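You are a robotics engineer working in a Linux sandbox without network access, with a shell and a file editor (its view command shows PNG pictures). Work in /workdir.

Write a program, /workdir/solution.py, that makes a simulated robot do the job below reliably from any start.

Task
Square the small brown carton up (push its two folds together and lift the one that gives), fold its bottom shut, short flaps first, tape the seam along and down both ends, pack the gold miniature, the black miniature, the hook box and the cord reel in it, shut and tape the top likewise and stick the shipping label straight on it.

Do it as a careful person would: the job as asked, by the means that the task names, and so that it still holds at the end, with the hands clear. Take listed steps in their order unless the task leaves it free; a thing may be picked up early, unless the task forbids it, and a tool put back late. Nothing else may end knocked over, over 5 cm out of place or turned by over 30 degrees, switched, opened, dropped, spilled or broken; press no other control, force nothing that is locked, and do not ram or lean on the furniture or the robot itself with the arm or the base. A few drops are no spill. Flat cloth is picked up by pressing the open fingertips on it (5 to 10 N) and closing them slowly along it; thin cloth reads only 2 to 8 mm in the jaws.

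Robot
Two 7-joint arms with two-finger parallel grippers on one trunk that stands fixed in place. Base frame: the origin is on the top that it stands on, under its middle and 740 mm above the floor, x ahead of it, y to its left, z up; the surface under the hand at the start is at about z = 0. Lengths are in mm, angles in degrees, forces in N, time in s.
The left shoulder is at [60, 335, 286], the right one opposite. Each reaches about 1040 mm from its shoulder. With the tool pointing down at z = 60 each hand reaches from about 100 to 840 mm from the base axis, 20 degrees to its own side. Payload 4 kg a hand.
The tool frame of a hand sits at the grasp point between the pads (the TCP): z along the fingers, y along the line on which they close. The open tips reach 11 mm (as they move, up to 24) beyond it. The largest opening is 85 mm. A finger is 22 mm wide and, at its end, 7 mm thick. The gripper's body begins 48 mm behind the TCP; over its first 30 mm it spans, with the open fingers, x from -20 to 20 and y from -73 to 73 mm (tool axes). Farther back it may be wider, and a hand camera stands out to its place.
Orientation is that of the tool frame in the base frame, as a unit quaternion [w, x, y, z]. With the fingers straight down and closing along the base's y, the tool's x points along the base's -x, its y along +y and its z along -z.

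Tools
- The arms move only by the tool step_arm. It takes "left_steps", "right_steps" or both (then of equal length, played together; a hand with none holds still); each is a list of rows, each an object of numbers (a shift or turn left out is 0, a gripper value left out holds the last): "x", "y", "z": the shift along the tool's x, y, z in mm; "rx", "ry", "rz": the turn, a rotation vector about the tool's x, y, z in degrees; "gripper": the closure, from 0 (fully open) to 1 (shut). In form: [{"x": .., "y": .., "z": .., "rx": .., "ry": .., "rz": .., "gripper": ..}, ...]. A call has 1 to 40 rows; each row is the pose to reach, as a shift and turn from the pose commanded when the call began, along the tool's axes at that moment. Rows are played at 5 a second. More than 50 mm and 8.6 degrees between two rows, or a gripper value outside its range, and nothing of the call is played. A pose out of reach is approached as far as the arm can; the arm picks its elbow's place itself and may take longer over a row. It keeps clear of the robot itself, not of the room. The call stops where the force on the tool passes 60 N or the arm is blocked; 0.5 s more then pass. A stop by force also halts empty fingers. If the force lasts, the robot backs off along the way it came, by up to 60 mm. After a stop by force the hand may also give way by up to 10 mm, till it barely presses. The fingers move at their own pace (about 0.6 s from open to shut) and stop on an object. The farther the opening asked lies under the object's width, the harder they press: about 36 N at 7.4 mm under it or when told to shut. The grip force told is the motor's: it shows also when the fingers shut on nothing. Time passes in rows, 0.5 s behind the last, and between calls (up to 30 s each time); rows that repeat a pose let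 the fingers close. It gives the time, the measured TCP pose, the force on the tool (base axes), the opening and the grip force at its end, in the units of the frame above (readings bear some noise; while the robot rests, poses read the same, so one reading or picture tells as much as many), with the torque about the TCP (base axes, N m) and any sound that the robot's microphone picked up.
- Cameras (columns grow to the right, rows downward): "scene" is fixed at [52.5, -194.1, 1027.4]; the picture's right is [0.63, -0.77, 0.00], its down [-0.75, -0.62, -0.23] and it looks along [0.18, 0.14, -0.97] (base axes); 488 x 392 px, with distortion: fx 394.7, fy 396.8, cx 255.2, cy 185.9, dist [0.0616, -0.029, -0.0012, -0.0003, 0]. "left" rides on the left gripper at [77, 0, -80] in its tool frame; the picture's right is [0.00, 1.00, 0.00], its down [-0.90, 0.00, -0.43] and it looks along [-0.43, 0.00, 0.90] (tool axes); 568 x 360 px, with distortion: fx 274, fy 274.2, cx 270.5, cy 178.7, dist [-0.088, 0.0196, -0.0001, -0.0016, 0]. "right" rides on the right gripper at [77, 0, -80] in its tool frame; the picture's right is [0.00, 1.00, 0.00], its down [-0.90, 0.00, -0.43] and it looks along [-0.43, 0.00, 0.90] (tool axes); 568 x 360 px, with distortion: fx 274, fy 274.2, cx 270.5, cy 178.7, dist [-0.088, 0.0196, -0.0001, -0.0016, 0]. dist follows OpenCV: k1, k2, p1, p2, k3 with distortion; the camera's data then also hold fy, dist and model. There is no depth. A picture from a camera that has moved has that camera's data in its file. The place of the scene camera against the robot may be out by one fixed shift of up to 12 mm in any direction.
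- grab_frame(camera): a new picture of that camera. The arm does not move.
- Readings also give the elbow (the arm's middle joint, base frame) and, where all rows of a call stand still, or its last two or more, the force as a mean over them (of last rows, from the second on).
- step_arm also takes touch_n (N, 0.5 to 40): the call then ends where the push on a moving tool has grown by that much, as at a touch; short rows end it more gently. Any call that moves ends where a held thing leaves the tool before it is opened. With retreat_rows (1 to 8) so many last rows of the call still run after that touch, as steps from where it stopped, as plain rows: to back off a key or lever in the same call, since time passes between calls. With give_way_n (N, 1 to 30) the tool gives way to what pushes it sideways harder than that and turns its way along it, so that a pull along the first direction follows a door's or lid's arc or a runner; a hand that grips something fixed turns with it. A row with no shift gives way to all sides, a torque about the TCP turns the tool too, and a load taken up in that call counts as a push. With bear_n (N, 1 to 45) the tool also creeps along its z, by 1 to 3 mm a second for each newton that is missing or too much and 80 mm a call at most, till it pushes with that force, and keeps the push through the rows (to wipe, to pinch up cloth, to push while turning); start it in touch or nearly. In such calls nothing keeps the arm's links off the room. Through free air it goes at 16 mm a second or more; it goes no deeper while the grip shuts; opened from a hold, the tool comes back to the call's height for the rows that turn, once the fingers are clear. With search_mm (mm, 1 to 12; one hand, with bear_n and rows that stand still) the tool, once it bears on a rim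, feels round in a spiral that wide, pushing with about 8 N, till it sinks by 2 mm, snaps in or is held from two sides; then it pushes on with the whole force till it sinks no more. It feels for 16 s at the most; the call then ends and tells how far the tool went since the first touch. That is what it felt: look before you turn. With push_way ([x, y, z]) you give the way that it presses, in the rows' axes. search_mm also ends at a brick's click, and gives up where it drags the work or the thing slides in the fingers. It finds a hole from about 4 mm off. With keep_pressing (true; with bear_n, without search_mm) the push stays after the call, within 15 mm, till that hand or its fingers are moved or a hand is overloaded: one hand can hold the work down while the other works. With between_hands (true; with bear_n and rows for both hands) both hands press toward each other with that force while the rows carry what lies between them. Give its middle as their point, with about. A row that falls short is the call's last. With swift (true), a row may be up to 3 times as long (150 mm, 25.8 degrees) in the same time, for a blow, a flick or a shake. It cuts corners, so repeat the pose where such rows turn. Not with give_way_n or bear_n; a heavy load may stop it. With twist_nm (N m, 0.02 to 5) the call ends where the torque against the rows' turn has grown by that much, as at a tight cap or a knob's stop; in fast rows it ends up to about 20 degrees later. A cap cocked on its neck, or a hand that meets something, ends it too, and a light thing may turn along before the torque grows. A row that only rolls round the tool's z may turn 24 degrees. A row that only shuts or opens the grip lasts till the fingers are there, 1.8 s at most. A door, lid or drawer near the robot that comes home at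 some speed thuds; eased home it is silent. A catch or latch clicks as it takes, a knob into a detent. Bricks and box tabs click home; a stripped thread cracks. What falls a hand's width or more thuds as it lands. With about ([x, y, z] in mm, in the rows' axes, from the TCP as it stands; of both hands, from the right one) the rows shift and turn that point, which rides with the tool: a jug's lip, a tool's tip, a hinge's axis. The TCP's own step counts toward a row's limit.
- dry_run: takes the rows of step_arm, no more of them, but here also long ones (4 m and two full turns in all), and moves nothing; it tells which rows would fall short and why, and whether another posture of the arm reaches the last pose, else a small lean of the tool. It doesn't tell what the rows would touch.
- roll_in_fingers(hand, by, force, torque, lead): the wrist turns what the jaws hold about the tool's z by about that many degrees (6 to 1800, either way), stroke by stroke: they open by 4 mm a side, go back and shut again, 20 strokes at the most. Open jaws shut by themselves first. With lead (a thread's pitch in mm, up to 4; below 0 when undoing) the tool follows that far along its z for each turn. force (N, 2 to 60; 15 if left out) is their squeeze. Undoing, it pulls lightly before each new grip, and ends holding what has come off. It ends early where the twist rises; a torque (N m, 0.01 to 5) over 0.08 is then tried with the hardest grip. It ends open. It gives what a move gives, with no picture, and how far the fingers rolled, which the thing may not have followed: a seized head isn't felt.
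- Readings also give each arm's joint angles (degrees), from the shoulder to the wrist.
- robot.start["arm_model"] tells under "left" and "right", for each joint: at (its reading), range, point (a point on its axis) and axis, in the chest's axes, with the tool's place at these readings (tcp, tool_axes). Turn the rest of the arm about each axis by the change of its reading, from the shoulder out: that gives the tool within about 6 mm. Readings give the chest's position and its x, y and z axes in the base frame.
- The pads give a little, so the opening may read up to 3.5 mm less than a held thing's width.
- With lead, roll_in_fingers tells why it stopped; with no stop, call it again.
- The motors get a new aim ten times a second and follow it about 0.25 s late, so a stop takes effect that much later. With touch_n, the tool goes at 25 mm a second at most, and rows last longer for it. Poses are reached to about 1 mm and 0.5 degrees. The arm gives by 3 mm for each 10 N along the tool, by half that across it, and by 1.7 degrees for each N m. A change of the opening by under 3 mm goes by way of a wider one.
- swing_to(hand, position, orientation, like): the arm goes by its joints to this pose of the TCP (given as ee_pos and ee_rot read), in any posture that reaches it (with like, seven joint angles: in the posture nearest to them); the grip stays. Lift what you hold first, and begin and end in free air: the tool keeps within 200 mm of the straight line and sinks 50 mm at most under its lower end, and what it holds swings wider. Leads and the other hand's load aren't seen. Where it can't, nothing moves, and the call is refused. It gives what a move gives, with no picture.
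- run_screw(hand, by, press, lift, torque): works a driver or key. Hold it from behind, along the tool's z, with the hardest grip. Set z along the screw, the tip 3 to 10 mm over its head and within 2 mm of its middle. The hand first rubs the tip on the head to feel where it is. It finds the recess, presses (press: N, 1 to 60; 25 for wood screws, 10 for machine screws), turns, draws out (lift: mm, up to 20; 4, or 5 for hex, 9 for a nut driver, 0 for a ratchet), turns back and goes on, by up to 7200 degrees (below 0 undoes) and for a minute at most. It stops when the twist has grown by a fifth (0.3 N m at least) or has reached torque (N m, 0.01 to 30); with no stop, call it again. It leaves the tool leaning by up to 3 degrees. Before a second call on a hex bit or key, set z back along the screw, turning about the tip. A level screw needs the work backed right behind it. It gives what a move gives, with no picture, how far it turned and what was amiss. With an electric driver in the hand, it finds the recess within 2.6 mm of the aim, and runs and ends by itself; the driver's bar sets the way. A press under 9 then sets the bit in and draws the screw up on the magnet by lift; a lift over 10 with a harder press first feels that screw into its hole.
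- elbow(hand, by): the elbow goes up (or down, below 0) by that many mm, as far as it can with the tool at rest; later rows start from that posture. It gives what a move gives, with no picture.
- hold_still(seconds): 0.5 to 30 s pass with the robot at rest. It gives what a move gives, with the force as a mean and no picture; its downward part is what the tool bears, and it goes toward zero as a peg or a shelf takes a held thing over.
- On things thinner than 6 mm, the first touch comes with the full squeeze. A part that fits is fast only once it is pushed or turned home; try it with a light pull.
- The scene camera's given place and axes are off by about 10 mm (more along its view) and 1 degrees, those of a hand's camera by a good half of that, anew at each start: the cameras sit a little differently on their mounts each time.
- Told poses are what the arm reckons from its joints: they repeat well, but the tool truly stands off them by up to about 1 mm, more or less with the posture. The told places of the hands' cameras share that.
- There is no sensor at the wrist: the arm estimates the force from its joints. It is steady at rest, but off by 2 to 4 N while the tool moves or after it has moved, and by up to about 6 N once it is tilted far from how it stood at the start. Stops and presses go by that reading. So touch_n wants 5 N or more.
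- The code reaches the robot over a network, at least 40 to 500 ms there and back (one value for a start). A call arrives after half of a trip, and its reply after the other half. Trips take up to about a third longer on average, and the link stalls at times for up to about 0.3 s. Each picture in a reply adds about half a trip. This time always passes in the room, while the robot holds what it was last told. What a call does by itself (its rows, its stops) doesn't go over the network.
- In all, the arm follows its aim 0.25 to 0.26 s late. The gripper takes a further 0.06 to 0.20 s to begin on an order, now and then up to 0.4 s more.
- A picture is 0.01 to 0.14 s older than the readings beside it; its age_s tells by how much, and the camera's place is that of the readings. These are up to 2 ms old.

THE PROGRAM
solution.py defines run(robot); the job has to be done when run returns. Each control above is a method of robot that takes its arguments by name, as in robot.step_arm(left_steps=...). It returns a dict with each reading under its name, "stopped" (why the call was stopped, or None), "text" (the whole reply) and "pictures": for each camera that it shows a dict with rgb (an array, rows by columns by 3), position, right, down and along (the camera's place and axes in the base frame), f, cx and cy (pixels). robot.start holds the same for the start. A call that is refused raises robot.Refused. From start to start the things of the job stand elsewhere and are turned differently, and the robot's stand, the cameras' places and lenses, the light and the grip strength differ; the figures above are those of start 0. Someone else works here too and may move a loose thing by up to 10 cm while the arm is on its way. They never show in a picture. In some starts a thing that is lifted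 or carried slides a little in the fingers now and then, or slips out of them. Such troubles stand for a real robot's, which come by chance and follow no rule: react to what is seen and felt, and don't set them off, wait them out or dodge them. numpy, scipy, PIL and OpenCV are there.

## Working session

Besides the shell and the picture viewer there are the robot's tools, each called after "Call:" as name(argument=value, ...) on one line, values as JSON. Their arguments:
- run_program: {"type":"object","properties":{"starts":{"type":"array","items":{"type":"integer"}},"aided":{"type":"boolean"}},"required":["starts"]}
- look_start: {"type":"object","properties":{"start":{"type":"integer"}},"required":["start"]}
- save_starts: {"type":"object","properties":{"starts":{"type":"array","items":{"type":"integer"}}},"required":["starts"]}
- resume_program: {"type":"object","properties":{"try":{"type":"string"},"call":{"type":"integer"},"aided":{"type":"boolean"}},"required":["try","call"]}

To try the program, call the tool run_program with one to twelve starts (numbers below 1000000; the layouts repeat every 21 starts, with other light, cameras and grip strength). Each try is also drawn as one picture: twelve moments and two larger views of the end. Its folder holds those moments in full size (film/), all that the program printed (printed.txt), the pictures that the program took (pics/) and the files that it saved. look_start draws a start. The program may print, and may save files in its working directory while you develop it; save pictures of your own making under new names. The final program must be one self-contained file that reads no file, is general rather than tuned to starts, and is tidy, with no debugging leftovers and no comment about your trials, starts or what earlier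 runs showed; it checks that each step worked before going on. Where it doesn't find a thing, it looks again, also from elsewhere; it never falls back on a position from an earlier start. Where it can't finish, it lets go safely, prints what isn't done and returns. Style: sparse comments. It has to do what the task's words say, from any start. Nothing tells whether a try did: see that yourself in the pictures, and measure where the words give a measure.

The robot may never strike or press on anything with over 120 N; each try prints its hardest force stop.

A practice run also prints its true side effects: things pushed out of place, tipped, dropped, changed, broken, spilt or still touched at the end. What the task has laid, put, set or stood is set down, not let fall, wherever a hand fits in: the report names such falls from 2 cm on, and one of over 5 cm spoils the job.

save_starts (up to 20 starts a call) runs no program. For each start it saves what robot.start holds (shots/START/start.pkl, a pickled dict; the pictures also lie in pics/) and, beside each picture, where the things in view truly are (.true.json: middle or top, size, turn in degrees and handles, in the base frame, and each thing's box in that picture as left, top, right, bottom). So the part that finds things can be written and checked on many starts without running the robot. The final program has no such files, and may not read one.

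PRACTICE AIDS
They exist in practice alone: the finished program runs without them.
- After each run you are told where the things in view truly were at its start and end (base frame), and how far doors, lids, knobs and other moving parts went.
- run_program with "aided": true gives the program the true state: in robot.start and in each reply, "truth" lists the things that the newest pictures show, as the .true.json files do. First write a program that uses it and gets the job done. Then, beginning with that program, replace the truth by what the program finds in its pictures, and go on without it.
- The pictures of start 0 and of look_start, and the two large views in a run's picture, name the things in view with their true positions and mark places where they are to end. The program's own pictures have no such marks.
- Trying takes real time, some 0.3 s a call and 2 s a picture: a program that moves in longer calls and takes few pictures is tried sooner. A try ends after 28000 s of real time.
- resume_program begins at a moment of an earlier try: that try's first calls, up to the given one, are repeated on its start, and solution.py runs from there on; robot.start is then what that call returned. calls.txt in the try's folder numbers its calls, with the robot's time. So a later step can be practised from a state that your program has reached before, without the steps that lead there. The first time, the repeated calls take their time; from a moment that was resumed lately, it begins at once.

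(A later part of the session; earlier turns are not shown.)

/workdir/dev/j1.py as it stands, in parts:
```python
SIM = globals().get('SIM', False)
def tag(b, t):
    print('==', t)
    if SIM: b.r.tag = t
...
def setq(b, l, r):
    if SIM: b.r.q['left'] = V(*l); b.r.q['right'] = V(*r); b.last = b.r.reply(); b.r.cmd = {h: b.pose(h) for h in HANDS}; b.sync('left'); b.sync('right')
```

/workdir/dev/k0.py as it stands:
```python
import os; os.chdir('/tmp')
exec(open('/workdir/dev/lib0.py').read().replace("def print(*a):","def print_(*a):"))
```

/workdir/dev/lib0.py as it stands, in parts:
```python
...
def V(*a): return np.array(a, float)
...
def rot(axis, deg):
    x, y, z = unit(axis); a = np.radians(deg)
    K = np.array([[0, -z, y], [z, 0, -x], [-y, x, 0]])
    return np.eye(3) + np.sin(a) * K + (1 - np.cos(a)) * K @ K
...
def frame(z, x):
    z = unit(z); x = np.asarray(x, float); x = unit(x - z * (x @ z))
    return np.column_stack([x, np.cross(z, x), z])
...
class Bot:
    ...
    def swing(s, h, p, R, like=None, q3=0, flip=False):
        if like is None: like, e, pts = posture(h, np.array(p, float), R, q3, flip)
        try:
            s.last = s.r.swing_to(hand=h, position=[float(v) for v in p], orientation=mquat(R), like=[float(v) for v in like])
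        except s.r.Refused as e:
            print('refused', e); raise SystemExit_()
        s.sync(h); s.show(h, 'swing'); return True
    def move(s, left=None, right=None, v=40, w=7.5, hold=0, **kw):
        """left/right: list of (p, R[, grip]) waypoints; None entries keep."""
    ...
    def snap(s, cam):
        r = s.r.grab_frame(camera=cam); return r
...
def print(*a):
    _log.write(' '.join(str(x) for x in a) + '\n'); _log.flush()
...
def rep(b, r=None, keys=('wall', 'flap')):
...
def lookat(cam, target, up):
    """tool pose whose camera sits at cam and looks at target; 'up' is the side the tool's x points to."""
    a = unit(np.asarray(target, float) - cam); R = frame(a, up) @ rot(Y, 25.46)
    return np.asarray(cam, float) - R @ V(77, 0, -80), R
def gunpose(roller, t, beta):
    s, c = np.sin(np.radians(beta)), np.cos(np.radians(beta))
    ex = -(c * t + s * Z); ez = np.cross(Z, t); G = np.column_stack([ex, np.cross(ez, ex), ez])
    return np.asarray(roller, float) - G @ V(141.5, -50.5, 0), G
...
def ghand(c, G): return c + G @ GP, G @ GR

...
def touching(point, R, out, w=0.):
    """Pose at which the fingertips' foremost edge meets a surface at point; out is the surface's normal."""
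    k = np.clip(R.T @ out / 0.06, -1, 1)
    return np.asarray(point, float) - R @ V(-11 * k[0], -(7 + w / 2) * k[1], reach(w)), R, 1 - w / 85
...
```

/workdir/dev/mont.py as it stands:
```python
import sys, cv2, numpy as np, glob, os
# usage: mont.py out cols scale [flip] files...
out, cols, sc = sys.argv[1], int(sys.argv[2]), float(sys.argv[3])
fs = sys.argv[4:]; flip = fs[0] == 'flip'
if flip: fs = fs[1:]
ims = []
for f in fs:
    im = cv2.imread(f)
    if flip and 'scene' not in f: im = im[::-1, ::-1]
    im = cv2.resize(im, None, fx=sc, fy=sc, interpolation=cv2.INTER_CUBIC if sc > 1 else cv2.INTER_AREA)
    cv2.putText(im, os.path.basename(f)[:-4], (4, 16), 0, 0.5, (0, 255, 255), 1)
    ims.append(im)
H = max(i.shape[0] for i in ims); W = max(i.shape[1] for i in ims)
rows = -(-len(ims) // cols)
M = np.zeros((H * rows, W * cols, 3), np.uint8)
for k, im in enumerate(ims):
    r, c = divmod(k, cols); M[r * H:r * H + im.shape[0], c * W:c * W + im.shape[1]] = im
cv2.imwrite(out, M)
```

View /workdir/a.png

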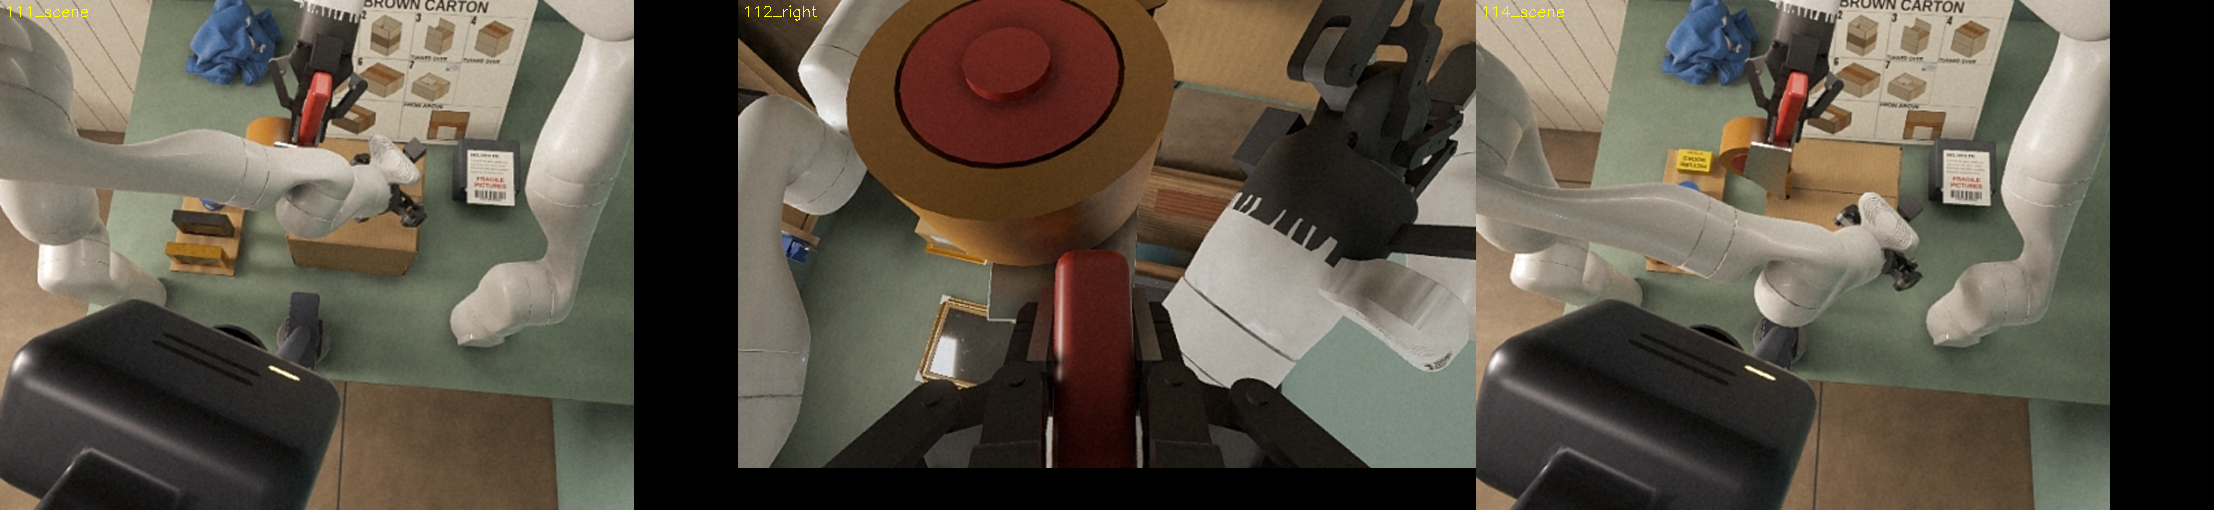

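```bash
cd /workdir; ls runs/025_start8/film; python3 -c "
import cv2
im=cv2.imread('runs/025_start8/film.png');print(im.shape)
h=im.shape[0]
cv2.imwrite('a.png',im[int(h*0.52):])
"; cat dev/sim.py; cat dev/log.sh; cat dev/k1.py
```

```text
00_167s.png
01_177s.png
02_177s.png
03_191s.png
04_202s.png
05_202s.png
06_213s.png
07_213s.png
08_213s.png
09_215s.png
10_215s.png
11_215s.png
(1000, 1280, 3)
"""offline kinematic stand-in for the robot: min-norm IK + clearance report."""
import numpy as np, pickle, sys
from scipy.spatial.transform import Rotation as Rot
sys.path.insert(0, '/workdir/dev')
from lay import layout
X, Y, Z = np.eye(3)
def rot(a, d):
    x, y, z = a; t = np.radians(d); K = np.array([[0, -z, y], [z, 0, -x], [-y, x, 0]])
    return np.eye(3) + np.sin(t) * K + (1 - np.cos(t)) * K @ K
def rv(R):
    v = np.array([R[2, 1] - R[1, 2], R[0, 2] - R[2, 0], R[1, 0] - R[0, 1]]) / 2; s = np.linalg.norm(v); c = (np.trace(R) - 1) / 2
    if c < -0.9: return Rot.from_matrix(R).as_rotvec()
    return v * (np.arctan2(s, c) / s if s > 1e-9 else 1)
def rm(v):
    a = np.linalg.norm(v); return rot(v / a, np.degrees(a)) if a > 1e-9 else np.eye(3)
JP = np.array([[60, 330, 157.6], [60, 335.4, 285.9], [60, 341.8, 496.3], [60, 335.4, 706.6], [60, 329, 915], [60, 328.8, 1021], [60, 328.7, 1188.4], [60, 328.7, 1330.5]])
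JA = np.array([-Z, Y, Z, Y, Z, Y, Z])
LO = np.array([-175, -126, -175, 2, -175, -117, -175.]); HI = np.array([175, 126, 175, 145, 175, 117, 175.])
def fk(h, q):
    m = np.array([1, 1 if h == 'left' else -1, 1]); P = JP * m; A = JA * m * m[1]
    R = np.eye(3); p = P[0]; pts = []; axes = []
    for j in range(7):
        pts.append(p); axes.append(R @ A[j]); R = R @ rot(A[j], q[j]); p = p + R @ (P[j + 1] - P[j])
    return p, R @ np.diag([-1., -1, 1]), np.array(pts), np.array(axes)
def track(h, q, pt, Rt, its=3):
    for it in range(its):
        p1, R1, pts, ax = fk(h, q)
        e = np.r_[(pt - p1) / 300, rv(Rt @ R1.T)]
        if np.abs(e).max() < 3e-4: break
        J = np.vstack([np.cross(ax, p1 - pts).T / 300, ax.T])
        dq = J.T @ np.linalg.solve(J @ J.T + 2e-4 * np.eye(6), e)
        q = q + np.degrees(dq * min(1, 0.3 / np.abs(dq).max()))
    return q
def spheres(h, q, w):
    p, R, pts, ax = fk(h, q); r = np.interp(w, [0, 20, 45, 65, 85], [24, 23.7, 21.5, 17.5, 11]); k = 43 + w * 0.12
    S = [(x, s * (w / 2 + 4), z, 5.5, 0) for s in (-1, 1) for x in (-6, 6) for z in (r - 5, r - 18, r - 32)]
    S += [(0, s * (w / 2 + 12), r - 48, 14, 1) for s in (-1, 1)] + [(0, y, -65, 20, 1) for y in (-k, -k / 2, 0, k / 2, k)]
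    S += [(0, 0, -105, 40, 2), (0, 0, -135, 42, 2), (77, 0, -80, 21, 3), (55, 0, -105, 16, 3), (42, 20, -152, 25, 4), (42, -20, -152, 25, 4)]
    S += [(0, 0, z, 42, 5) for z in (-180, -225, -270)] + [(0, 0, -309, 50, 5)]
    S = np.array(S); S[:, :3] = p + S[:, :3] @ R.T
    A = [np.r_[pts[5] + (pts[3] - pts[5]) * t, 44, 6] for t in np.linspace(.15, .85, 6)] + [np.r_[pts[3], 58, 7]]
    A += [np.r_[pts[3] + (pts[1] - pts[3]) * t, 46, 8] for t in np.linspace(.12, .88, 7)]
    A += [np.r_[pts[1][:2], z, 48, 9] for z in (286, 230, 175, 120, 70)]
    return np.vstack([S, A])
PART = 'finger knuckle body camera bump wrist forearm elbow upper column'.split()
def dbox(P, c, R, half):
    d = np.abs((P - c) @ R) - half
    return np.linalg.norm(np.maximum(d, 0), axis=1) + np.minimum(d.max(1), 0)
def dseg(P, a, b):
    t = np.clip((P - a) @ (b - a) / ((b - a) @ (b - a)), 0, 1); return np.linalg.norm(P - a - t[:, None] * (b - a), axis=1)
class Refused(Exception): pass
class Fake:
    Refused = Refused
    def __init__(s, i, verbose=True):
        s.start = pickle.load(open(f'/workdir/shots/{i}/start.pkl', 'rb')); s.L = L = layout(i); L.setdefault('red tape gun', dict(name='red tape gun', centre=[130, -481, 29], size=[307, 125, 58], yaw=5)); s.start['truth'] = list(L.values())
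        s.q = {h: np.array(s.start[h + '_joint angles'], float) for h in ('left', 'right')}; s.w = {'left': 85., 'right': 85.}
        s.cmd = {h: fk(h, s.q[h])[:2] for h in s.q}; s.t = 0; s.verbose = verbose; s.worst = {}; s.tag = ''
        s.obs = {'table': lambda P: P[:, 2], 'rwall': lambda P: P[:, 1] + 700, 'bwall': lambda P: 750 - P[:, 0],
                 'cabinet': lambda P: dbox(P, np.array([700, 500, 900.]), np.eye(3), np.array([170, 400, 300.])),
                 'mast': lambda P: np.minimum(np.minimum(dseg(P, np.zeros(3), 60 * Z) - 52, dbox(P, np.array([20, 0, 100.]), np.eye(3), np.array([60, 45, 12.]))), dseg(P, 100 * Z, np.array([-165, 0, 900.])) - 24)}
        for n, t in L.items():
            if n in ('label feeder', 'gold miniature', 'black miniature', 'hook box', 'cord reel', 'order board', 'red tape gun'):
                s.obs[n] = lambda P, t=t: dbox(P, np.array(t['centre']), rot(Z, t['yaw']), np.array(t['size']) / 2)
        t = L['carton leaflet']
        def leaf(P, t=t):
            Q = (P - np.r_[t['centre'][:2], 0]) @ rot(Z, t['yaw'])
            d = np.c_[np.abs(Q[:, 0]) - 210, (np.abs(Q[:, 1]) * 265 + Q[:, 2] * 96 - 96 * 265) / 282, Q[:, 2] - 265]
            return np.linalg.norm(np.maximum(d, 0), axis=1) + np.minimum(d.max(1), 0)
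        s.obs['leaflet'] = leaf; s.carton = None; s.load = {}; s.path = []
    def note(s, k, v):
        if v < s.now.get(k, 1e9): s.now[k] = v
    def check(s, hands):
        S = {h: spheres(h, s.q[h], s.w[h]) for h in s.q}
        for h, (pts) in s.load.items():
            p, R = fk(h, s.q[h])[:2]; S[h] = np.vstack([S[h], np.c_[p + pts[:, :3] @ R.T, pts[:, 3], np.zeros(len(pts))]])
        for h in hands:
            A = S[h]; A = A[A[:, 4] < 9]
            for n, f in s.obs.items():
                d = f(A[:, :3]) - A[:, 3]
                if n == 'table': d[A[:, 4] == 0] += 99
                i = d.argmin(); s.note(f'{h[0]}.{PART[int(A[i, 4])]}/{n}', d[i])
            if s.carton is not None:
                B = A[A[:, 4] > 0]; d = dbox(B[:, :3], *s.carton) - B[:, 3]; i = d.argmin(); s.note(f'{h[0]}.{PART[int(B[i, 4])]}/carton', d[i] + 10)
            B = A[A[:, 4] <= 5]; C = S[h][S[h][:, 4] >= 8]
            d = np.linalg.norm(B[:, None, :3] - C[None, :, :3], axis=2) - B[:, 3:4] - C[:, 3]; s.note(f'{h[0]}.self', d.min() - 10)
            m = np.minimum(s.q[h] - LO, HI - s.q[h]); s.note(f'{h[0]}.q{m.argmin() + 1}', m.min() + 17)
            s.note(f'{h[0]}.short', 21 - np.linalg.norm(fk(h, s.q[h])[0] - s.aim[h]) / 2)
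        A, B = S['left'], S['right']; d = np.linalg.norm(A[:, None, :3] - B[None, :, :3], axis=2) - A[:, 3:4] - B[:, 3]
        i, j = np.unravel_index(d.argmin(), d.shape); s.note(f'arms {PART[int(A[i, 4])]}/{PART[int(B[j, 4])]}', d.min() - 5)
    def reply(s, hands=(), what=''):
        r = {'stopped': None, 'text': '', 'time': s.t, 'pictures': {}, 'truth': s.start['truth']}
        for h in s.q:
            p, R, pts, _ = fk(h, s.q[h]); x, y, z, w = Rot.from_matrix(R).as_quat()
            r.update({h + '_ee_pos': p, h + '_ee_rot': [w, x, y, z], h + '_force': [0, 0, 0], h + '_torque': [0, 0, 0], h + '_grip_width': s.w[h], h + '_grip_force': 0, h + '_joint angles': s.q[h].copy(), h + '_elbow': pts[3]})
        if hands:
            bad = {k: v for k, v in s.now.items() if v < 20}
            for k, v in bad.items(): s.worst[s.tag, k] = min(v, s.worst.get((s.tag, k), 99))
            if s.verbose: print(f'{s.t:6.1f} {s.tag} {what}', *[f"{h[0]}{np.round(s.q[h]).astype(int).tolist()}".replace(' ', '') for h in hands], *[f'{k}={v:.0f}' for k, v in bad.items()])
        return r
    def step_arm(s, left_steps=None, right_steps=None, **kw):
        rows = {h: x for h, x in (('left', left_steps), ('right', right_steps)) if x}; s.now = {}; base = dict(s.cmd); s.aim = {}
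        n = len(next(iter(rows.values()))); assert n <= 40
        for i in range(n):
            for h in rows:
                r = rows[h][i]; p0, R0 = base[h]
                p = p0 + R0 @ [r.get(k, 0) for k in 'xyz']; R = R0 @ rm(np.radians([r.get(k, 0) for k in ('rx', 'ry', 'rz')]))
                a = np.degrees(rv(s.cmd[h][1].T @ R))
                assert np.linalg.norm(p - s.cmd[h][0]) <= 50 and (np.linalg.norm(a) <= 8.6 or (np.hypot(*a[:2]) < .01 and abs(a[2]) <= 24)), 'row too long'
                s.q[h] = track(h, s.q[h], p, R, 5); s.cmd[h] = p, R; s.aim[h] = p
                if 'gripper' in r: s.w[h] = 85 * (1 - r['gripper'])
            s.check(list(rows)); s.t += 0.2
        s.t += 0.7
        return s.reply(list(rows))
    def swing_to(s, hand, position, orientation, like=None):
        w, x, y, z = orientation; R = Rot.from_quat([x, y, z, w]).as_matrix(); p = np.array(position); s.now = {}
        q1 = track(hand, np.array(like if like is not None else s.q[hand], float), p, R, 40); q0 = s.q[hand]; s.aim = {}
        for k in np.linspace(0, 1, 15):
            s.q[hand] = q0 + (q1 - q0) * k; s.aim[hand] = p if k == 1 else fk(hand, s.q[hand])[0]; s.check([hand])
        s.cmd[hand] = p, R; s.t += 1 + np.abs(q1 - q0).max() / 20
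        return s.reply([hand], 'swing')
    def grab_frame(s, camera): return {'pictures': {}, 'truth': s.start['truth'], 'time': s.t}
    def hold_still(s, seconds): s.t += seconds; return s.reply()
if __name__ == '__main__':
    import os; src = open(sys.argv[1]).read(); os.chdir('/tmp')
    for i in map(int, sys.argv[2:]):
        g = {'SIM': True}; exec(src, g); f = Fake(i, len(sys.argv) == 3); g['run'](f)
        if not f.verbose: print(i, f'{f.t:.0f}s', *[f'{t}:{k}={v:.0f}' for (t, k), v in f.worst.items() if v < 12])
#!/bin/bash
d=$(ls -d /workdir/runs/* | tail -1); echo $d; ls $d/pics/ | grep png | tr '\n' ' '; echo; cat $d/log.txt | sed 's/  */ /g; s/\[ /[/g; s/ \]/]/g; s/(left hand)//; s/(right hand)//; s/the force on the tool changed.*/TOUCH/' | cut -c1-${1:-220}
exec(open('/workdir/dev/k0.py').read())
def follow(h, q, poses, step=20, ang=5, W=None):
    q = np.array(q, float); out = []
    for p, R in [t[:2] for t in poses]:
        p0, R0 = fk(h, q)[:2]; r = rvec(R0.T @ R)
        n = max(1, int(np.linalg.norm(p - p0) / step), int(np.linalg.norm(r) / ang))
        for i in range(1, n + 1):
            pt, Rt = p0 + (p - p0) * i / n, R0 @ rmat(r * i / n)
            for it in range(4):
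                p1, R1, pts, ax = fk(h, q)
                e = np.r_[(pt - p1) / 300, np.radians(rvec(Rt @ R1.T))]
                J = np.vstack([np.cross(ax, p1 - pts).T / 300, ax.T])
                if W is not None: J = J * W
                dq = J.T @ np.linalg.solve(J @ J.T + 1e-5 * np.eye(6), e)
                q += np.degrees(dq * (1 if W is None else W))
        out.append(q.copy())
    return out
```

View /workdir/a.png

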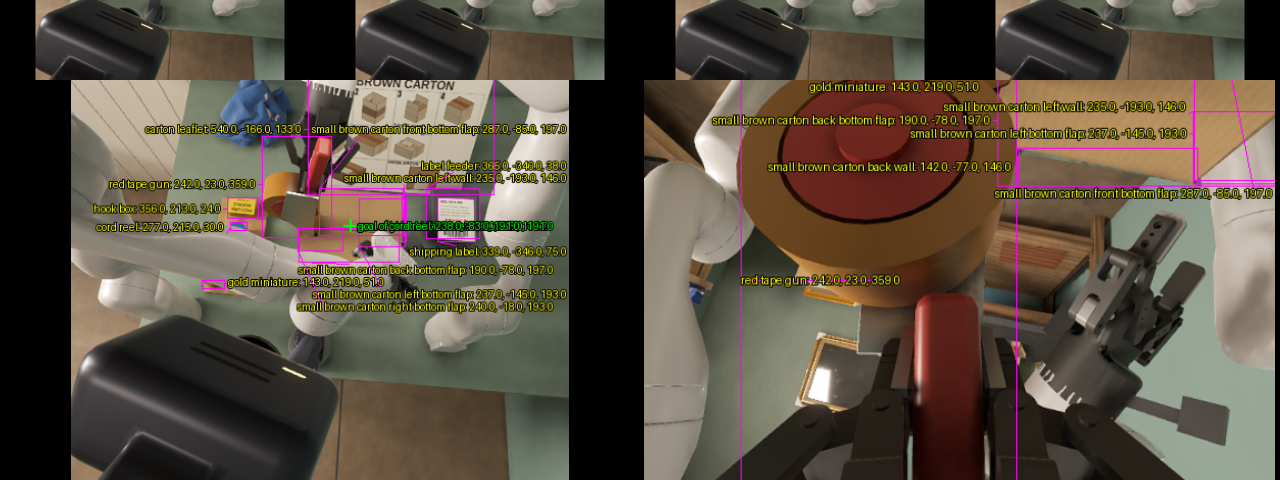

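```bash
cd /workdir; bash dev/log.sh | tail -8; cat dev/lib0.py dev/j1.py > solution.py; cat >> solution.py <<'EOF'
def tq(b, r=None):
    r = r or b.last
    print('   G', [(t['name'], t.get('centre'), t.get('size')) for t in r.get('truth', []) if 'tape' in t['name'] and 'gun' not in t['name']], b.last.get('sound'), b.last['right_torque'])
def job(robot, b):
    c = V(239, -83, 0); t = rot(Z, -1.5) @ -Y
    g = lambda a, z, be: ghand(*gunpose(c + t * a + (199 + z) * Z, t, be))
    b.cmd['right'] = g(-85, 7, 78)
    p, R = b.cmd['left']
    b.move(left=[(p + V(-20, 80, 30), R), (p + V(0, 300, 30), R)])
    b.move(right=g(-40, 7, 70), v=8, hold=1); tq(b)
    b.move(right=g(40, 7, 62), v=8, hold=1); tq(b)
    b.move(right=g(95, 7, 55), v=8, hold=1); tq(b)
    if not SIM: r = b.snap('scene'); rep(b, r); tq(b, r); b.snap('right')
EOF
```

```text
 G [] None [0.59, -0.38, -0.12]
 212.7 move r p [241.6 -4.8 406.] d [0.6 0.7 3.8] F [-1.8 2. 6.8] w 21.8 q [8 31 -45 74 -21 104 -51] 
 G [] None [0.39, 0.01, 0.04]
 T bB=90 bT=2 bW=91 body [336.0, -86.0, 146.0] yaw 88.0 tilt 90 fB=90 in [239.0, -83.0, 191.0] 88.0 lB=90 lW=89
 G [] None [0.39, 0.01, 0.04]
 214.7 move l p [131.1 -170.4 268.4] d [-0.5 0.2 -4.5] F [-1.1 -0.9 0.7] w 85.1 q [90 16 -9 106 44 45 -82] 
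 T bB=90 body [335.0, -86.0, 146.0] yaw 88.0 tilt 90 fB=90 in [238.0, -83.0, 191.0] 88.0 lB=90 lW=89 rB=90
 G [] None [0.29, -0.16, -0.01]
```

Call:
resume_program(try="025_start8", call=84, aided=true)

```text
start 8: the program ran to its end; ended at 226 s after 6 calls; force stops 0; side effects: parcel gun is still touched; picture: runs/026_start8/film.png
truly, at the start (base frame, mm): gold miniature middle [143.0, 219.0, 51.0], turned 89.0 degrees; small brown carton inside top [70.0, -71.0, 99.0], turned -90.0 degrees; black miniature middle [208.0, 217.0, 51.0], turned 89.0 degrees; hook box middle [356.0, 213.0, 24.0], turned 89.0 degrees; cord reel middle [277.0, 215.0, 30.0], turned 89.0 degrees; shipping label middle [339.0, -346.0, 75.0], turned -90.0 degrees; carton leaflet middle [540.0, -166.0, 133.0], turned -90.0 degrees; label feeder middle [365.0, -346.0, 38.0], turned -90.0 degrees; small brown carton front top flap middle [214.0, -71.0, 2.0], turned to 0.0 degrees (shut 90.0, open 0.0); small brown carton left top flap middle [210.0, -56.0, 9.0], turned to 0.0 degrees (shut 90.0, open 0.0); small brown carton back top flap middle [214.0, -261.0, 12.0], turned to 0.0 degrees (shut 90.0, open 0.0); order board middle [253.0, 216.0, 6.0], turned 89.0 degrees; blue team shirt middle [654.0, 221.0, 31.0], its own corners (two of the hem, then the upper outer ends) [[686.0, 232.0, 9.0], [660.0, 239.0, 1.0], [596.0, 307.0, 1.0], [681.0, 121.0, 2.0]], the middle of its top edge [610.0, 204.0, 2.0], 21% lying open; small brown carton left wall middle [115.0, -56.0, 9.0], turned to 2.0 degrees (shut 90.0, open 0.0); small brown carton back wall middle [115.0, -261.0, 12.0], turned to 178.0 degrees (shut 90.0, open 0.0)
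truly, at the end (base frame, mm): small brown carton middle [335.0, -86.0, 146.0], turned 88.0 degrees; gold miniature middle [143.0, 219.0, 51.0], turned 89.0 degrees; small brown carton inside top [239.0, -83.0, 191.0], turned 88.0 degrees; black miniature middle [208.0, 217.0, 51.0], turned 89.0 degrees; hook box middle [356.0, 213.0, 24.0], turned 89.0 degrees; cord reel middle [277.0, 215.0, 30.0], turned 89.0 degrees; shipping label middle [339.0, -346.0, 75.0], turned -90.0 degrees; red tape gun middle [236.0, -217.0, 355.0], turned 88.0 degrees; small brown carton right bottom flap middle [240.0, -18.0, 193.0], turned to 90.0 degrees (shut 90.0, open 0.0); small brown carton right wall middle [242.0, 30.0, 146.0], turned to 88.8 degrees (shut 90.0, open 0.0); small brown carton left bottom flap middle [237.0, -145.0, 193.0], turned to 90.0 degrees (shut 90.0, open 0.0); small brown carton back bottom flap middle [190.0, -78.0, 197.0], turned to 90.2 degrees (shut 90.0, open 0.0); small brown carton left wall middle [235.0, -193.0, 146.0], turned to 88.8 degrees (shut 90.0, open 0.0); small brown carton back wall middle [142.0, -77.0, 146.0], turned to 91.2 degrees (shut 90.0, open 0.0); small brown carton front bottom flap middle [287.0, -85.0, 197.0], turned to 90.2 degrees (shut 90.0, open 0.0); small brown carton right top flap middle [242.0, 30.0, 52.0], turned to 0.5 degrees (shut 90.0, open 0.0)
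truly, parts that move: small brown carton front top flap turns from 90 (shut) to 0 (open) degrees: 0 at the start, 0 to 0 on the way, 0 at the end; small brown carton left top flap turns from 90 (shut) to 0 (open) degrees: 0 at the start, 0 to 0 on the way, 0 at the end; small brown carton back top flap turns from 90 (shut) to 0 (open) degrees: 0 at the start, 0 to 2.8 on the way, 2.8 at the end; small brown carton left wall turns from 90 (shut) to 0 (open) degrees: 2 at the start, 2 to 88.9 on the way, 88.8 at the end; small brown carton back wall turns from 90 (shut) to 0 (open) degrees: 178 at the start, 91.1 to 178 on the way, 91.2 at the end; small brown carton left bottom flap turns from 90 (shut) to 0 (open) degrees: 89.8 at the start, 89.8 to 90 on the way, 90 at the end; small brown carton front bottom flap turns from 90 (shut) to 0 (open) degrees: 90 at the start, 90 to 90.3 on the way, 90.2 at the end; small brown carton back bottom flap turns from 90 (shut) to 0 (open) degrees: 90 at the start, 90 to 90.3 on the way, 90.2 at the end
```

```bash
cd /workdir; bash dev/log.sh; d=runs/026_start8/pics; python3 dev/mont.py a.png 2 1.6 $d/*scene.png $d/*right.png
```

```text
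/workdir/runs/026_start8
115_scene.png 121_scene.png 122_right.png 
 217.1 move l p [131.1 130.4 297.8] d [-0.1 0.9 -0.5] F [-1.6 -2.3 1.7] w 85.1 q [97 -31 -11 138 29 59 -74] 
 219.9 move r p [239.6 -77.3 402.8] d [0.5 0.4 3.5] F [-2.7 2.3 6.] w 21.8 q [-8 24 -47 86 -24 103 -33] 
 G [] None [0.5, -0.25, 0.05]
 223.4 move r p [237. -183.3 395.6] d [0.7 0.9 3.] F [-1.9 0.3 5.6] w 21.8 q [-30 20 -47 95 -23 108 -10] 
 G [] None [0.81, -0.07, -0.06]
 226.2 move r p [234.6 -261.4 386.2] d [0.3 0.1 2.5] F [-2.3 0.1 4.] w 21.8 q [-42 21 -44 98 -18 112 7] 
 G [] None [0.81, -0.16, -0.19]
 T bB=90 bW=91 body [335.0, -86.0, 146.0] yaw 88.0 tilt 90 fB=90 in [239.0, -83.0, 191.0] 88.0 lB=90 lW=89 rB=90 rW=89
 G [] None [0.81, -0.16, -0.19]
```

View /workdir/a.png

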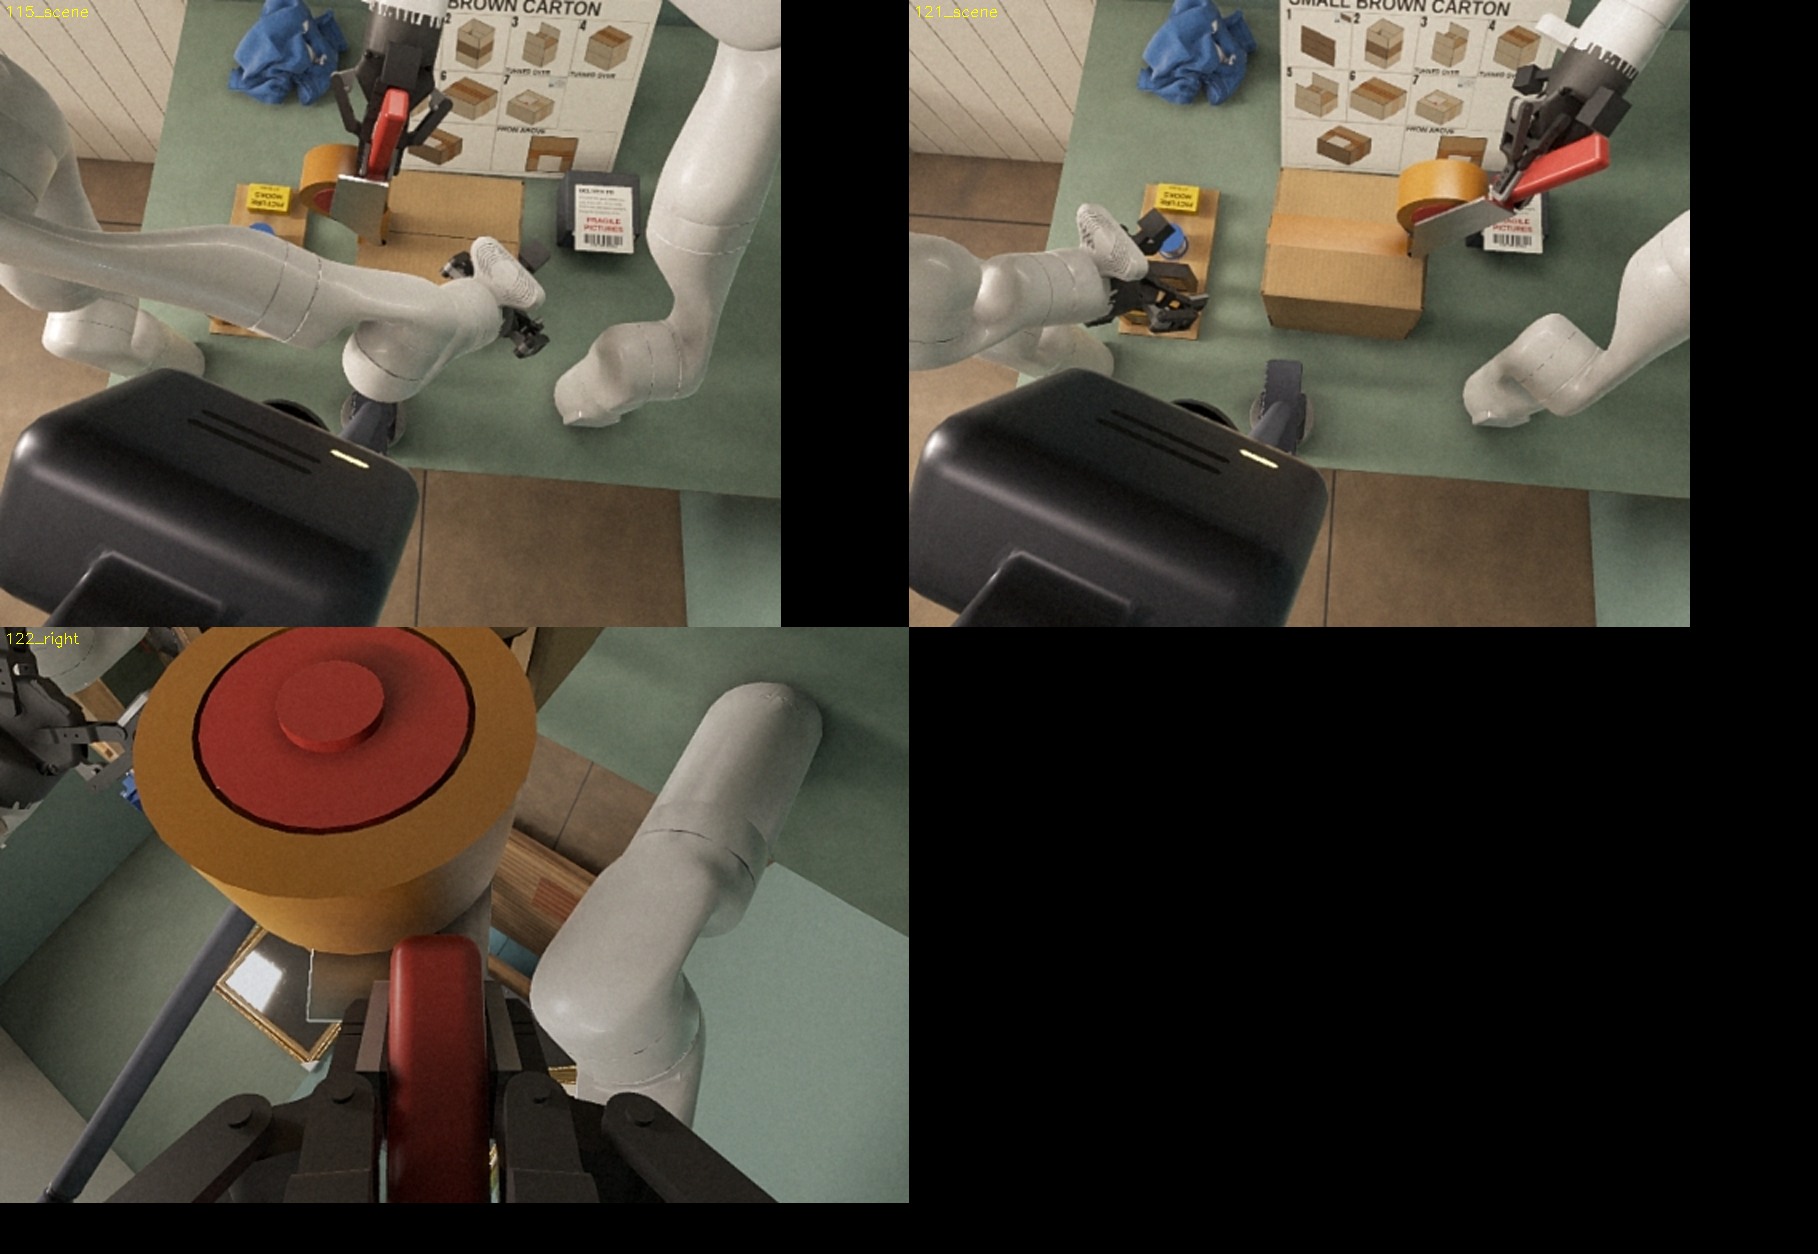

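```bash
cd /workdir; tail -3 runs/026_start8/calls.txt; cat dev/lib0.py dev/j1.py > solution.py; cat >> solution.py <<'EOF'
def tq(b, r=None):
    r = r or b.last
    print('   G', [(t['name'], t.get('centre'), t.get('size')) for t in r.get('truth', []) if 'tape' in t['name'] and 'gun' not in t['name']], b.last.get('sound'), b.last['right_torque'])
def job(robot, b):
    c = V(239, -83, 0); t = rot(Z, -1.5) @ -Y
    setq(b, [97,-31,-11,138,29,59,-74], [-42,21,-44,98,-18,112,7])
    g = lambda a, z, be: ghand(*gunpose(c + t * a + (199 + z) * Z, t, be))
    b.cmd['right'] = g(95, 7, 55)
    R = frame(-Z - 0.3 * Y, Y)
    P = c + V(-55, 60, 199)
    b.swing('left', *touching(P + 90 * Z, R, Z)[:2])
    b.move(left=[touching(P + 40 * Z, R, Z), touching(P + 10 * Z, R, Z)], v=15)
    b.move(left=touching(P - 7 * Z, R, Z), v=4, hold=2)
    b.move(right=[g(110 + 9 * np.sin(a), -2 + 9 * np.cos(a), be) for a, be in zip(np.radians([0, 22, 45, 67, 90]), [50, 45, 40, 35, 32])], v=4, hold=1); tq(b)
    b.move(right=g(119, -25, 30), v=5, hold=1); tq(b)
    b.move(right=g(119, -55, 30), v=5, hold=1); tq(b)
    if not SIM: r = b.snap('scene'); rep(b, r); tq(b, r)
    for be in (40, 50, 60, 70):
        b.move(right=g(120 + max(0, be - 50) * 0.45, -55, be), w=3, hold=1); tq(b)
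    b.move(right=g(150, -55, 70), v=5, hold=1); tq(b)
    b.move(right=g(170, -20, 70), v=8, hold=1); tq(b)
    if not SIM: r = b.snap('scene'); rep(b, r); tq(b, r)
EOF
python3 dev/sim.py solution.py 8
```

```text
88 226.2 s step_arm
89 226.3 s grab_frame
90 226.4 s grab_frame
   4.9  swing l[65,-1,0,108,-8,57,-151]
   6.8   l[65,5,0,119,-11,42,-148]
   8.9   l[65,6,0,121,-11,38,-147]
  15.8   r[-57,37,-43,102,-11,110,32]
  17.9   r[-57,41,-42,103,-9,107,34]
  20.0   r[-56,44,-41,105,-7,102,35]
  21.7   r[-52,36,-41,105,-9,103,27]
  23.4   r[-46,29,-42,105,-11,103,17]
  25.1   r[-40,24,-42,103,-12,104,7]
  26.8   r[-31,21,-42,101,-13,104,-6]
  28.7   r[-34,21,-41,101,-11,106,-3]
  30.8   r[-37,19,-41,97,-10,113,-1]
```

Call:
resume_program(try="026_start8", call=90, aided=true)

```text
start 8: the program ran to its end; ended at 256 s after 14 calls; force stops 0; side effects: parcel back bottom is still touched; parcel gun is still touched; picture: runs/027_start8/film.png
truly, at the start (base frame, mm): gold miniature middle [143.0, 219.0, 51.0], turned 89.0 degrees; small brown carton inside top [70.0, -71.0, 99.0], turned -90.0 degrees; black miniature middle [208.0, 217.0, 51.0], turned 89.0 degrees; hook box middle [356.0, 213.0, 24.0], turned 89.0 degrees; cord reel middle [277.0, 215.0, 30.0], turned 89.0 degrees; shipping label middle [339.0, -346.0, 75.0], turned -90.0 degrees; carton leaflet middle [540.0, -166.0, 133.0], turned -90.0 degrees; label feeder middle [365.0, -346.0, 38.0], turned -90.0 degrees; small brown carton front top flap middle [214.0, -71.0, 2.0], turned to 0.0 degrees (shut 90.0, open 0.0); small brown carton left top flap middle [210.0, -56.0, 9.0], turned to 0.0 degrees (shut 90.0, open 0.0); small brown carton back top flap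 middle [214.0, -261.0, 12.0], turned to 0.0 degrees (shut 90.0, open 0.0); order board middle [253.0, 216.0, 6.0], turned 89.0 degrees; blue team shirt middle [654.0, 221.0, 31.0], its own corners (two of the hem, then the upper outer ends) [[686.0, 232.0, 9.0], [660.0, 239.0, 1.0], [596.0, 307.0, 1.0], [681.0, 121.0, 2.0]], the middle of its top edge [610.0, 204.0, 2.0], 21% lying open; small brown carton left wall middle [115.0, -56.0, 9.0], turned to 2.0 degrees (shut 90.0, open 0.0); small brown carton back wall middle [115.0, -261.0, 12.0], turned to 178.0 degrees (shut 90.0, open 0.0)
truly, at the end (base frame, mm): small brown carton middle [337.0, -83.0, 146.0], turned 89.0 degrees; gold miniature middle [143.0, 219.0, 51.0], turned 89.0 degrees; small brown carton inside top [241.0, -81.0, 191.0], turned 89.0 degrees; black miniature middle [208.0, 217.0, 51.0], turned 89.0 degrees; hook box middle [356.0, 213.0, 24.0], turned 89.0 degrees; cord reel middle [277.0, 215.0, 30.0], turned 89.0 degrees; shipping label middle [339.0, -346.0, 75.0], turned -90.0 degrees; small brown carton back bottom flap middle [192.0, -77.0, 197.0], turned to 90.2 degrees (shut 90.0, open 0.0); small brown carton right bottom flap middle [241.0, -16.0, 193.0], turned to 90.0 degrees (shut 90.0, open 0.0); red tape gun middle [235.0, -255.0, 333.0], turned 85.0 degrees; small brown carton back wall middle [144.0, -76.0, 146.0], turned to 91.1 degrees (shut 90.0, open 0.0); small brown carton front bottom flap middle [289.0, -82.0, 197.0], turned to 90.2 degrees (shut 90.0, open 0.0); small brown carton left bottom flap middle [240.0, -143.0, 193.0], turned to 90.0 degrees (shut 90.0, open 0.0); small brown carton back top flap middle [145.0, -76.0, 48.0], turned to 1.7 degrees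 (shut 90.0, open 0.0); small brown carton left wall middle [238.0, -191.0, 146.0], turned to 88.9 degrees (shut 90.0, open 0.0); order board middle [253.0, 216.0, 6.0], turned 89.0 degrees
truly, parts that move: small brown carton front top flap turns from 90 (shut) to 0 (open) degrees: 0 at the start, 0 to 0 on the way, 0 at the end; small brown carton left top flap turns from 90 (shut) to 0 (open) degrees: 0 at the start, 0 to 0.1 on the way, 0.1 at the end; small brown carton back top flap turns from 90 (shut) to 0 (open) degrees: 0 at the start, 0 to 1.7 on the way, 1.7 at the end; small brown carton left wall turns from 90 (shut) to 0 (open) degrees: 2 at the start, 2 to 88.9 on the way, 88.9 at the end; small brown carton back wall turns from 90 (shut) to 0 (open) degrees: 178 at the start, 91.1 to 178 on the way, 91.1 at the end; small brown carton back bottom flap turns from 90 (shut) to 0 (open) degrees: 90.2 at the start, 90.2 to 90.2 on the way, 90.2 at the end; small brown carton left bottom flap turns from 90 (shut) to 0 (open) degrees: 90 at the start, 90 to 90 on the way, 90 at the end; small brown carton front bottom flap turns from 90 (shut) to 0 (open) degrees: 90.2 at the start, 90.2 to 90.2 on the way, 90.2 at the end
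```

```bash
cd /workdir; bash dev/log.sh; d=$(ls -d runs/* | tail -1)/pics; python3 dev/mont.py a.png 2 1.6 $(ls $d/*scene.png | tail -2)
```

```text
/workdir/runs/027_start8
124_right.png 132_scene.png 139_scene.png 
 231.0 swing l p [184.4 -26.6 315.2] d [0. 0. 0.] F [-1. 0.5 1.7] w 85.1 q [65 0 0 108 -8 58 -152] 
 232.8 move l p [183.3 -27.4 235.3] d [-0.7 -0.8 0.2] F [0.1 -2.2 3.2] w 0.0 q [64 4 -1 119 -11 41 -148] 
 234.8 move l p [183.8 -27.1 223.7] d [-0.2 -0.5 5.6] F [-3. 2.7 14.7] w 0.0 q [64 5 -1 121 -11 39 -147] 
 241.5 move r p [232.6 -349.5 331.8] d [0.5 -1.2 3.9] F [-2. -7.4 6.4] w 21.8 q [-57 37 -44 101 -10 111 32] 
 G [] None [0.61, -0.24, -0.09]
 243.6 move r p [231.5 -352.8 300.6] d [-0.4 -0.1 0.8] F [-1.6 -1.2 -2.2] w 21.8 q [-57 40 -42 103 -8 107 34] 
 G [] None [0.06, -0.16, -0.16]
 245.6 move r p [231.7 -352.8 270.3] d [-0.2 -0.1 0.5] F [-2.1 -1.7 -2.2] w 21.8 q [-56 44 -42 104 -6 103 34] 
 G [] None [-0.02, -0.32, -0.25]
 T bB=90 bT=2 bW=91 body [337.0, -83.0, 146.0] yaw 89.0 tilt 90 fB=90 in [241.0, -81.0, 191.0] 89.0 lB=90 lW=89 rB=90
 G [] None [-0.02, -0.32, -0.25]
 247.2 move r p [232. -329.7 294.8] d [-0.5 -0.1 0.8] F [-1.9 -1.5 -3.1] w 21.8 q [-53 35 -42 105 -8 103 26] 
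 G [] None [0.06, -0.43, -0.29]
 248.8 move r p [232.9 -301.8 314.6] d [-0.4 -0.2 0.8] F [-1.4 -3.3 -4.1] w 21.8 q [-47 28 -42 105 -10 103 17] 
 G [] None [-0.43, -0.23, -0.13]
 250.4 move r p [233.6 -275.2 329.2] d [-0.4 -0. 0.9] F [-1.1 -4. -2.5] w 21.8 q [-40 24 -42 103 -11 104 6] 
 G [] None [-0.25, -0.3, -0.19]
 251.9 move r p [234.8 -248.9 340.8] d [0.1 -2.3 3.5] F [-2.5 -8.5 4.] w 21.8 q [-31 21 -42 101 -11 105 -7] 
 G [] None [-0.56, -0.15, -0.02]
 253.7 move r p [234.3 -267.2 338.4] d [0.1 0.4 1.1] F [-1.7 0.3 -2.7] w 21.8 q [-34 21 -41 101 -10 106 -4] 
 G [] None [0.09, -0.25, -0.01]
 255.7 move r p [233.5 -287.3 373.3] d [-0.1 0.3 1.] F [-1.7 0.6 -4.2] w 21.8 q [-38 19 -43 97 -9 113 -2] 
 G [] None [0.04, -0.11, -0.13]
 T bB=90 bT=2 bW=91 body [337.0, -83.0, 146.0] yaw 89.0 tilt 90 fB=90 in [241.0, -81.0, 191.0] 89.0 lB=90 lW=89 rB=90
 G [] None [0.04, -0.11, -0.13]
```

View /workdir/a.png

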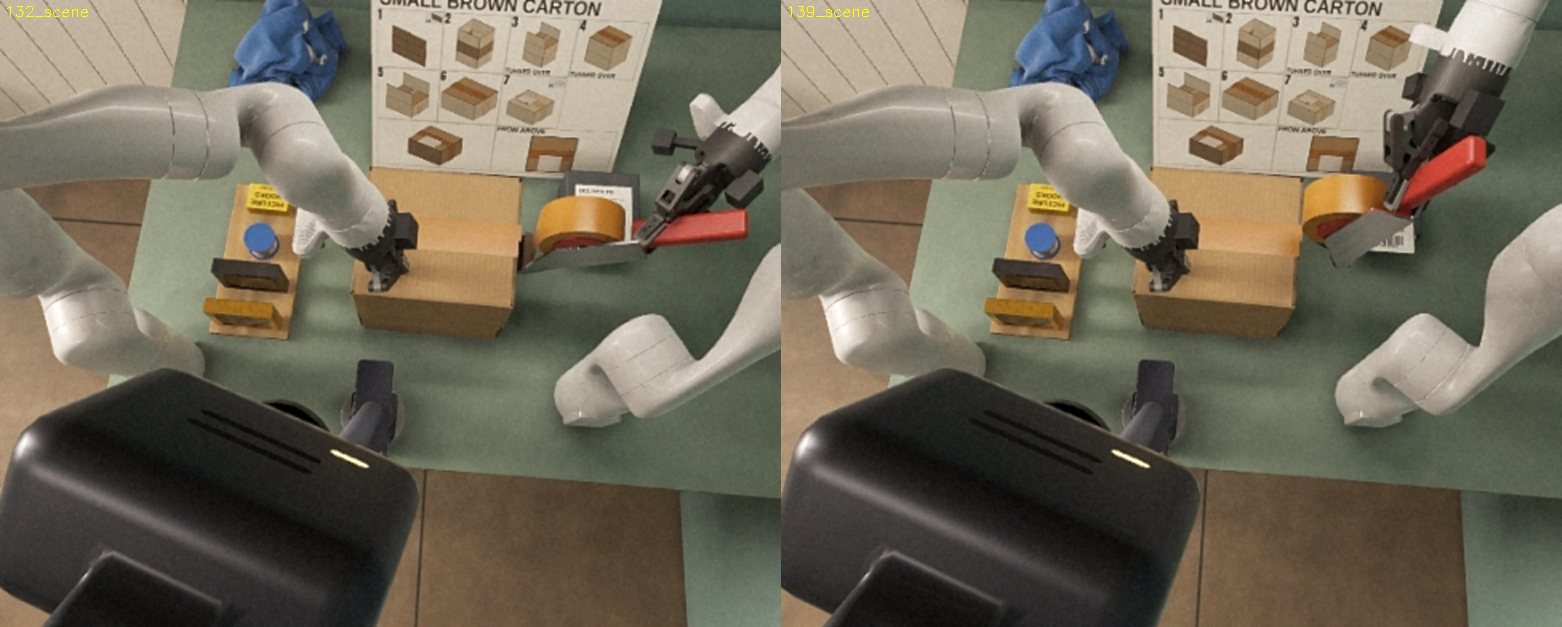

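```bash
cd /workdir; tail -1 runs/027_start8/calls.txt; cat >> dev/j1.py <<'EOF'
def stow(b, c=V(130, -481, 29), yaw=5):
    tag(b, 'stow')
    p, R = ghand(c, rot(Z, yaw))
    b.swing('right', V(250, -450, 330), frame(-Z, X))
    b.swing('right', p + 160 * Z, R, q3=-35)
    b.move(right=[(p + 20 * Z, R)], v=25)
    b.move(right=[(p, R)], v=6, hold=2)
    b.move(right=(None, None, 0.35), hold=3)
    b.move(right=(p + 160 * Z, R), v=25)
    b.swing('right', V(250, -450, 330), frame(-Z, X))
EOF
cat dev/lib0.py dev/j1.py > solution.py; cat >> solution.py <<'EOF'
def job(robot, b):
    c = V(241, -81, 0)
    setq(b, [64,5,-1,121,-11,39,-147], [-38,19,-43,97,-9,113,-2])
    p, R = b.cmd['left']; b.move(left=[(p + 40 * Z, R, 0), (p + V(30, 150, 120), R)])
    b.swing('left', *lookat(c + V(0, 260, 330), c + V(0, 110, 170), Y - Z))
    b.snap('left')
    p, R = b.cmd['right']; b.move(right=[(p + V(0, -60, 60), R)])
    stow(b)
    b.swing('right', *lookat(c + V(0, -260, 330), c + V(0, -110, 170), -Y - Z))
    b.snap('right')
EOF
python3 dev/sim.py solution.py 8
```

```text
104 255.7 s grab_frame
   1.9   l[56,-18,13,116,-9,70,-131]
   3.7  swing l[40,-6,0,121,-17,55,-122]
   5.0   r[-45,17,-42,87,-5,127,5] r.q6=7
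   8.3 stow swing r[-33,-12,0,112,0,79,33] r.q6=7
  15.9 stow swing r[-164,22,-35,133,-22,62,148]
  17.8 stow  r[-157,50,-28,138,-17,31,153] r.finger/red tape gun=-23
  19.7 stow  r[-156,54,-26,138,-16,28,154] r.finger/red tape gun=-34
  21.2 stow  r[-156,54,-26,138,-16,28,154] r.finger/red tape gun=-31
  23.3 stow  r[-164,22,-35,133,-21,62,148] r.finger/red tape gun=-26
  30.9 stow swing r[-33,-12,0,112,0,79,33]
  37.5 stow swing r[-3,-15,0,128,-19,69,-80]
```

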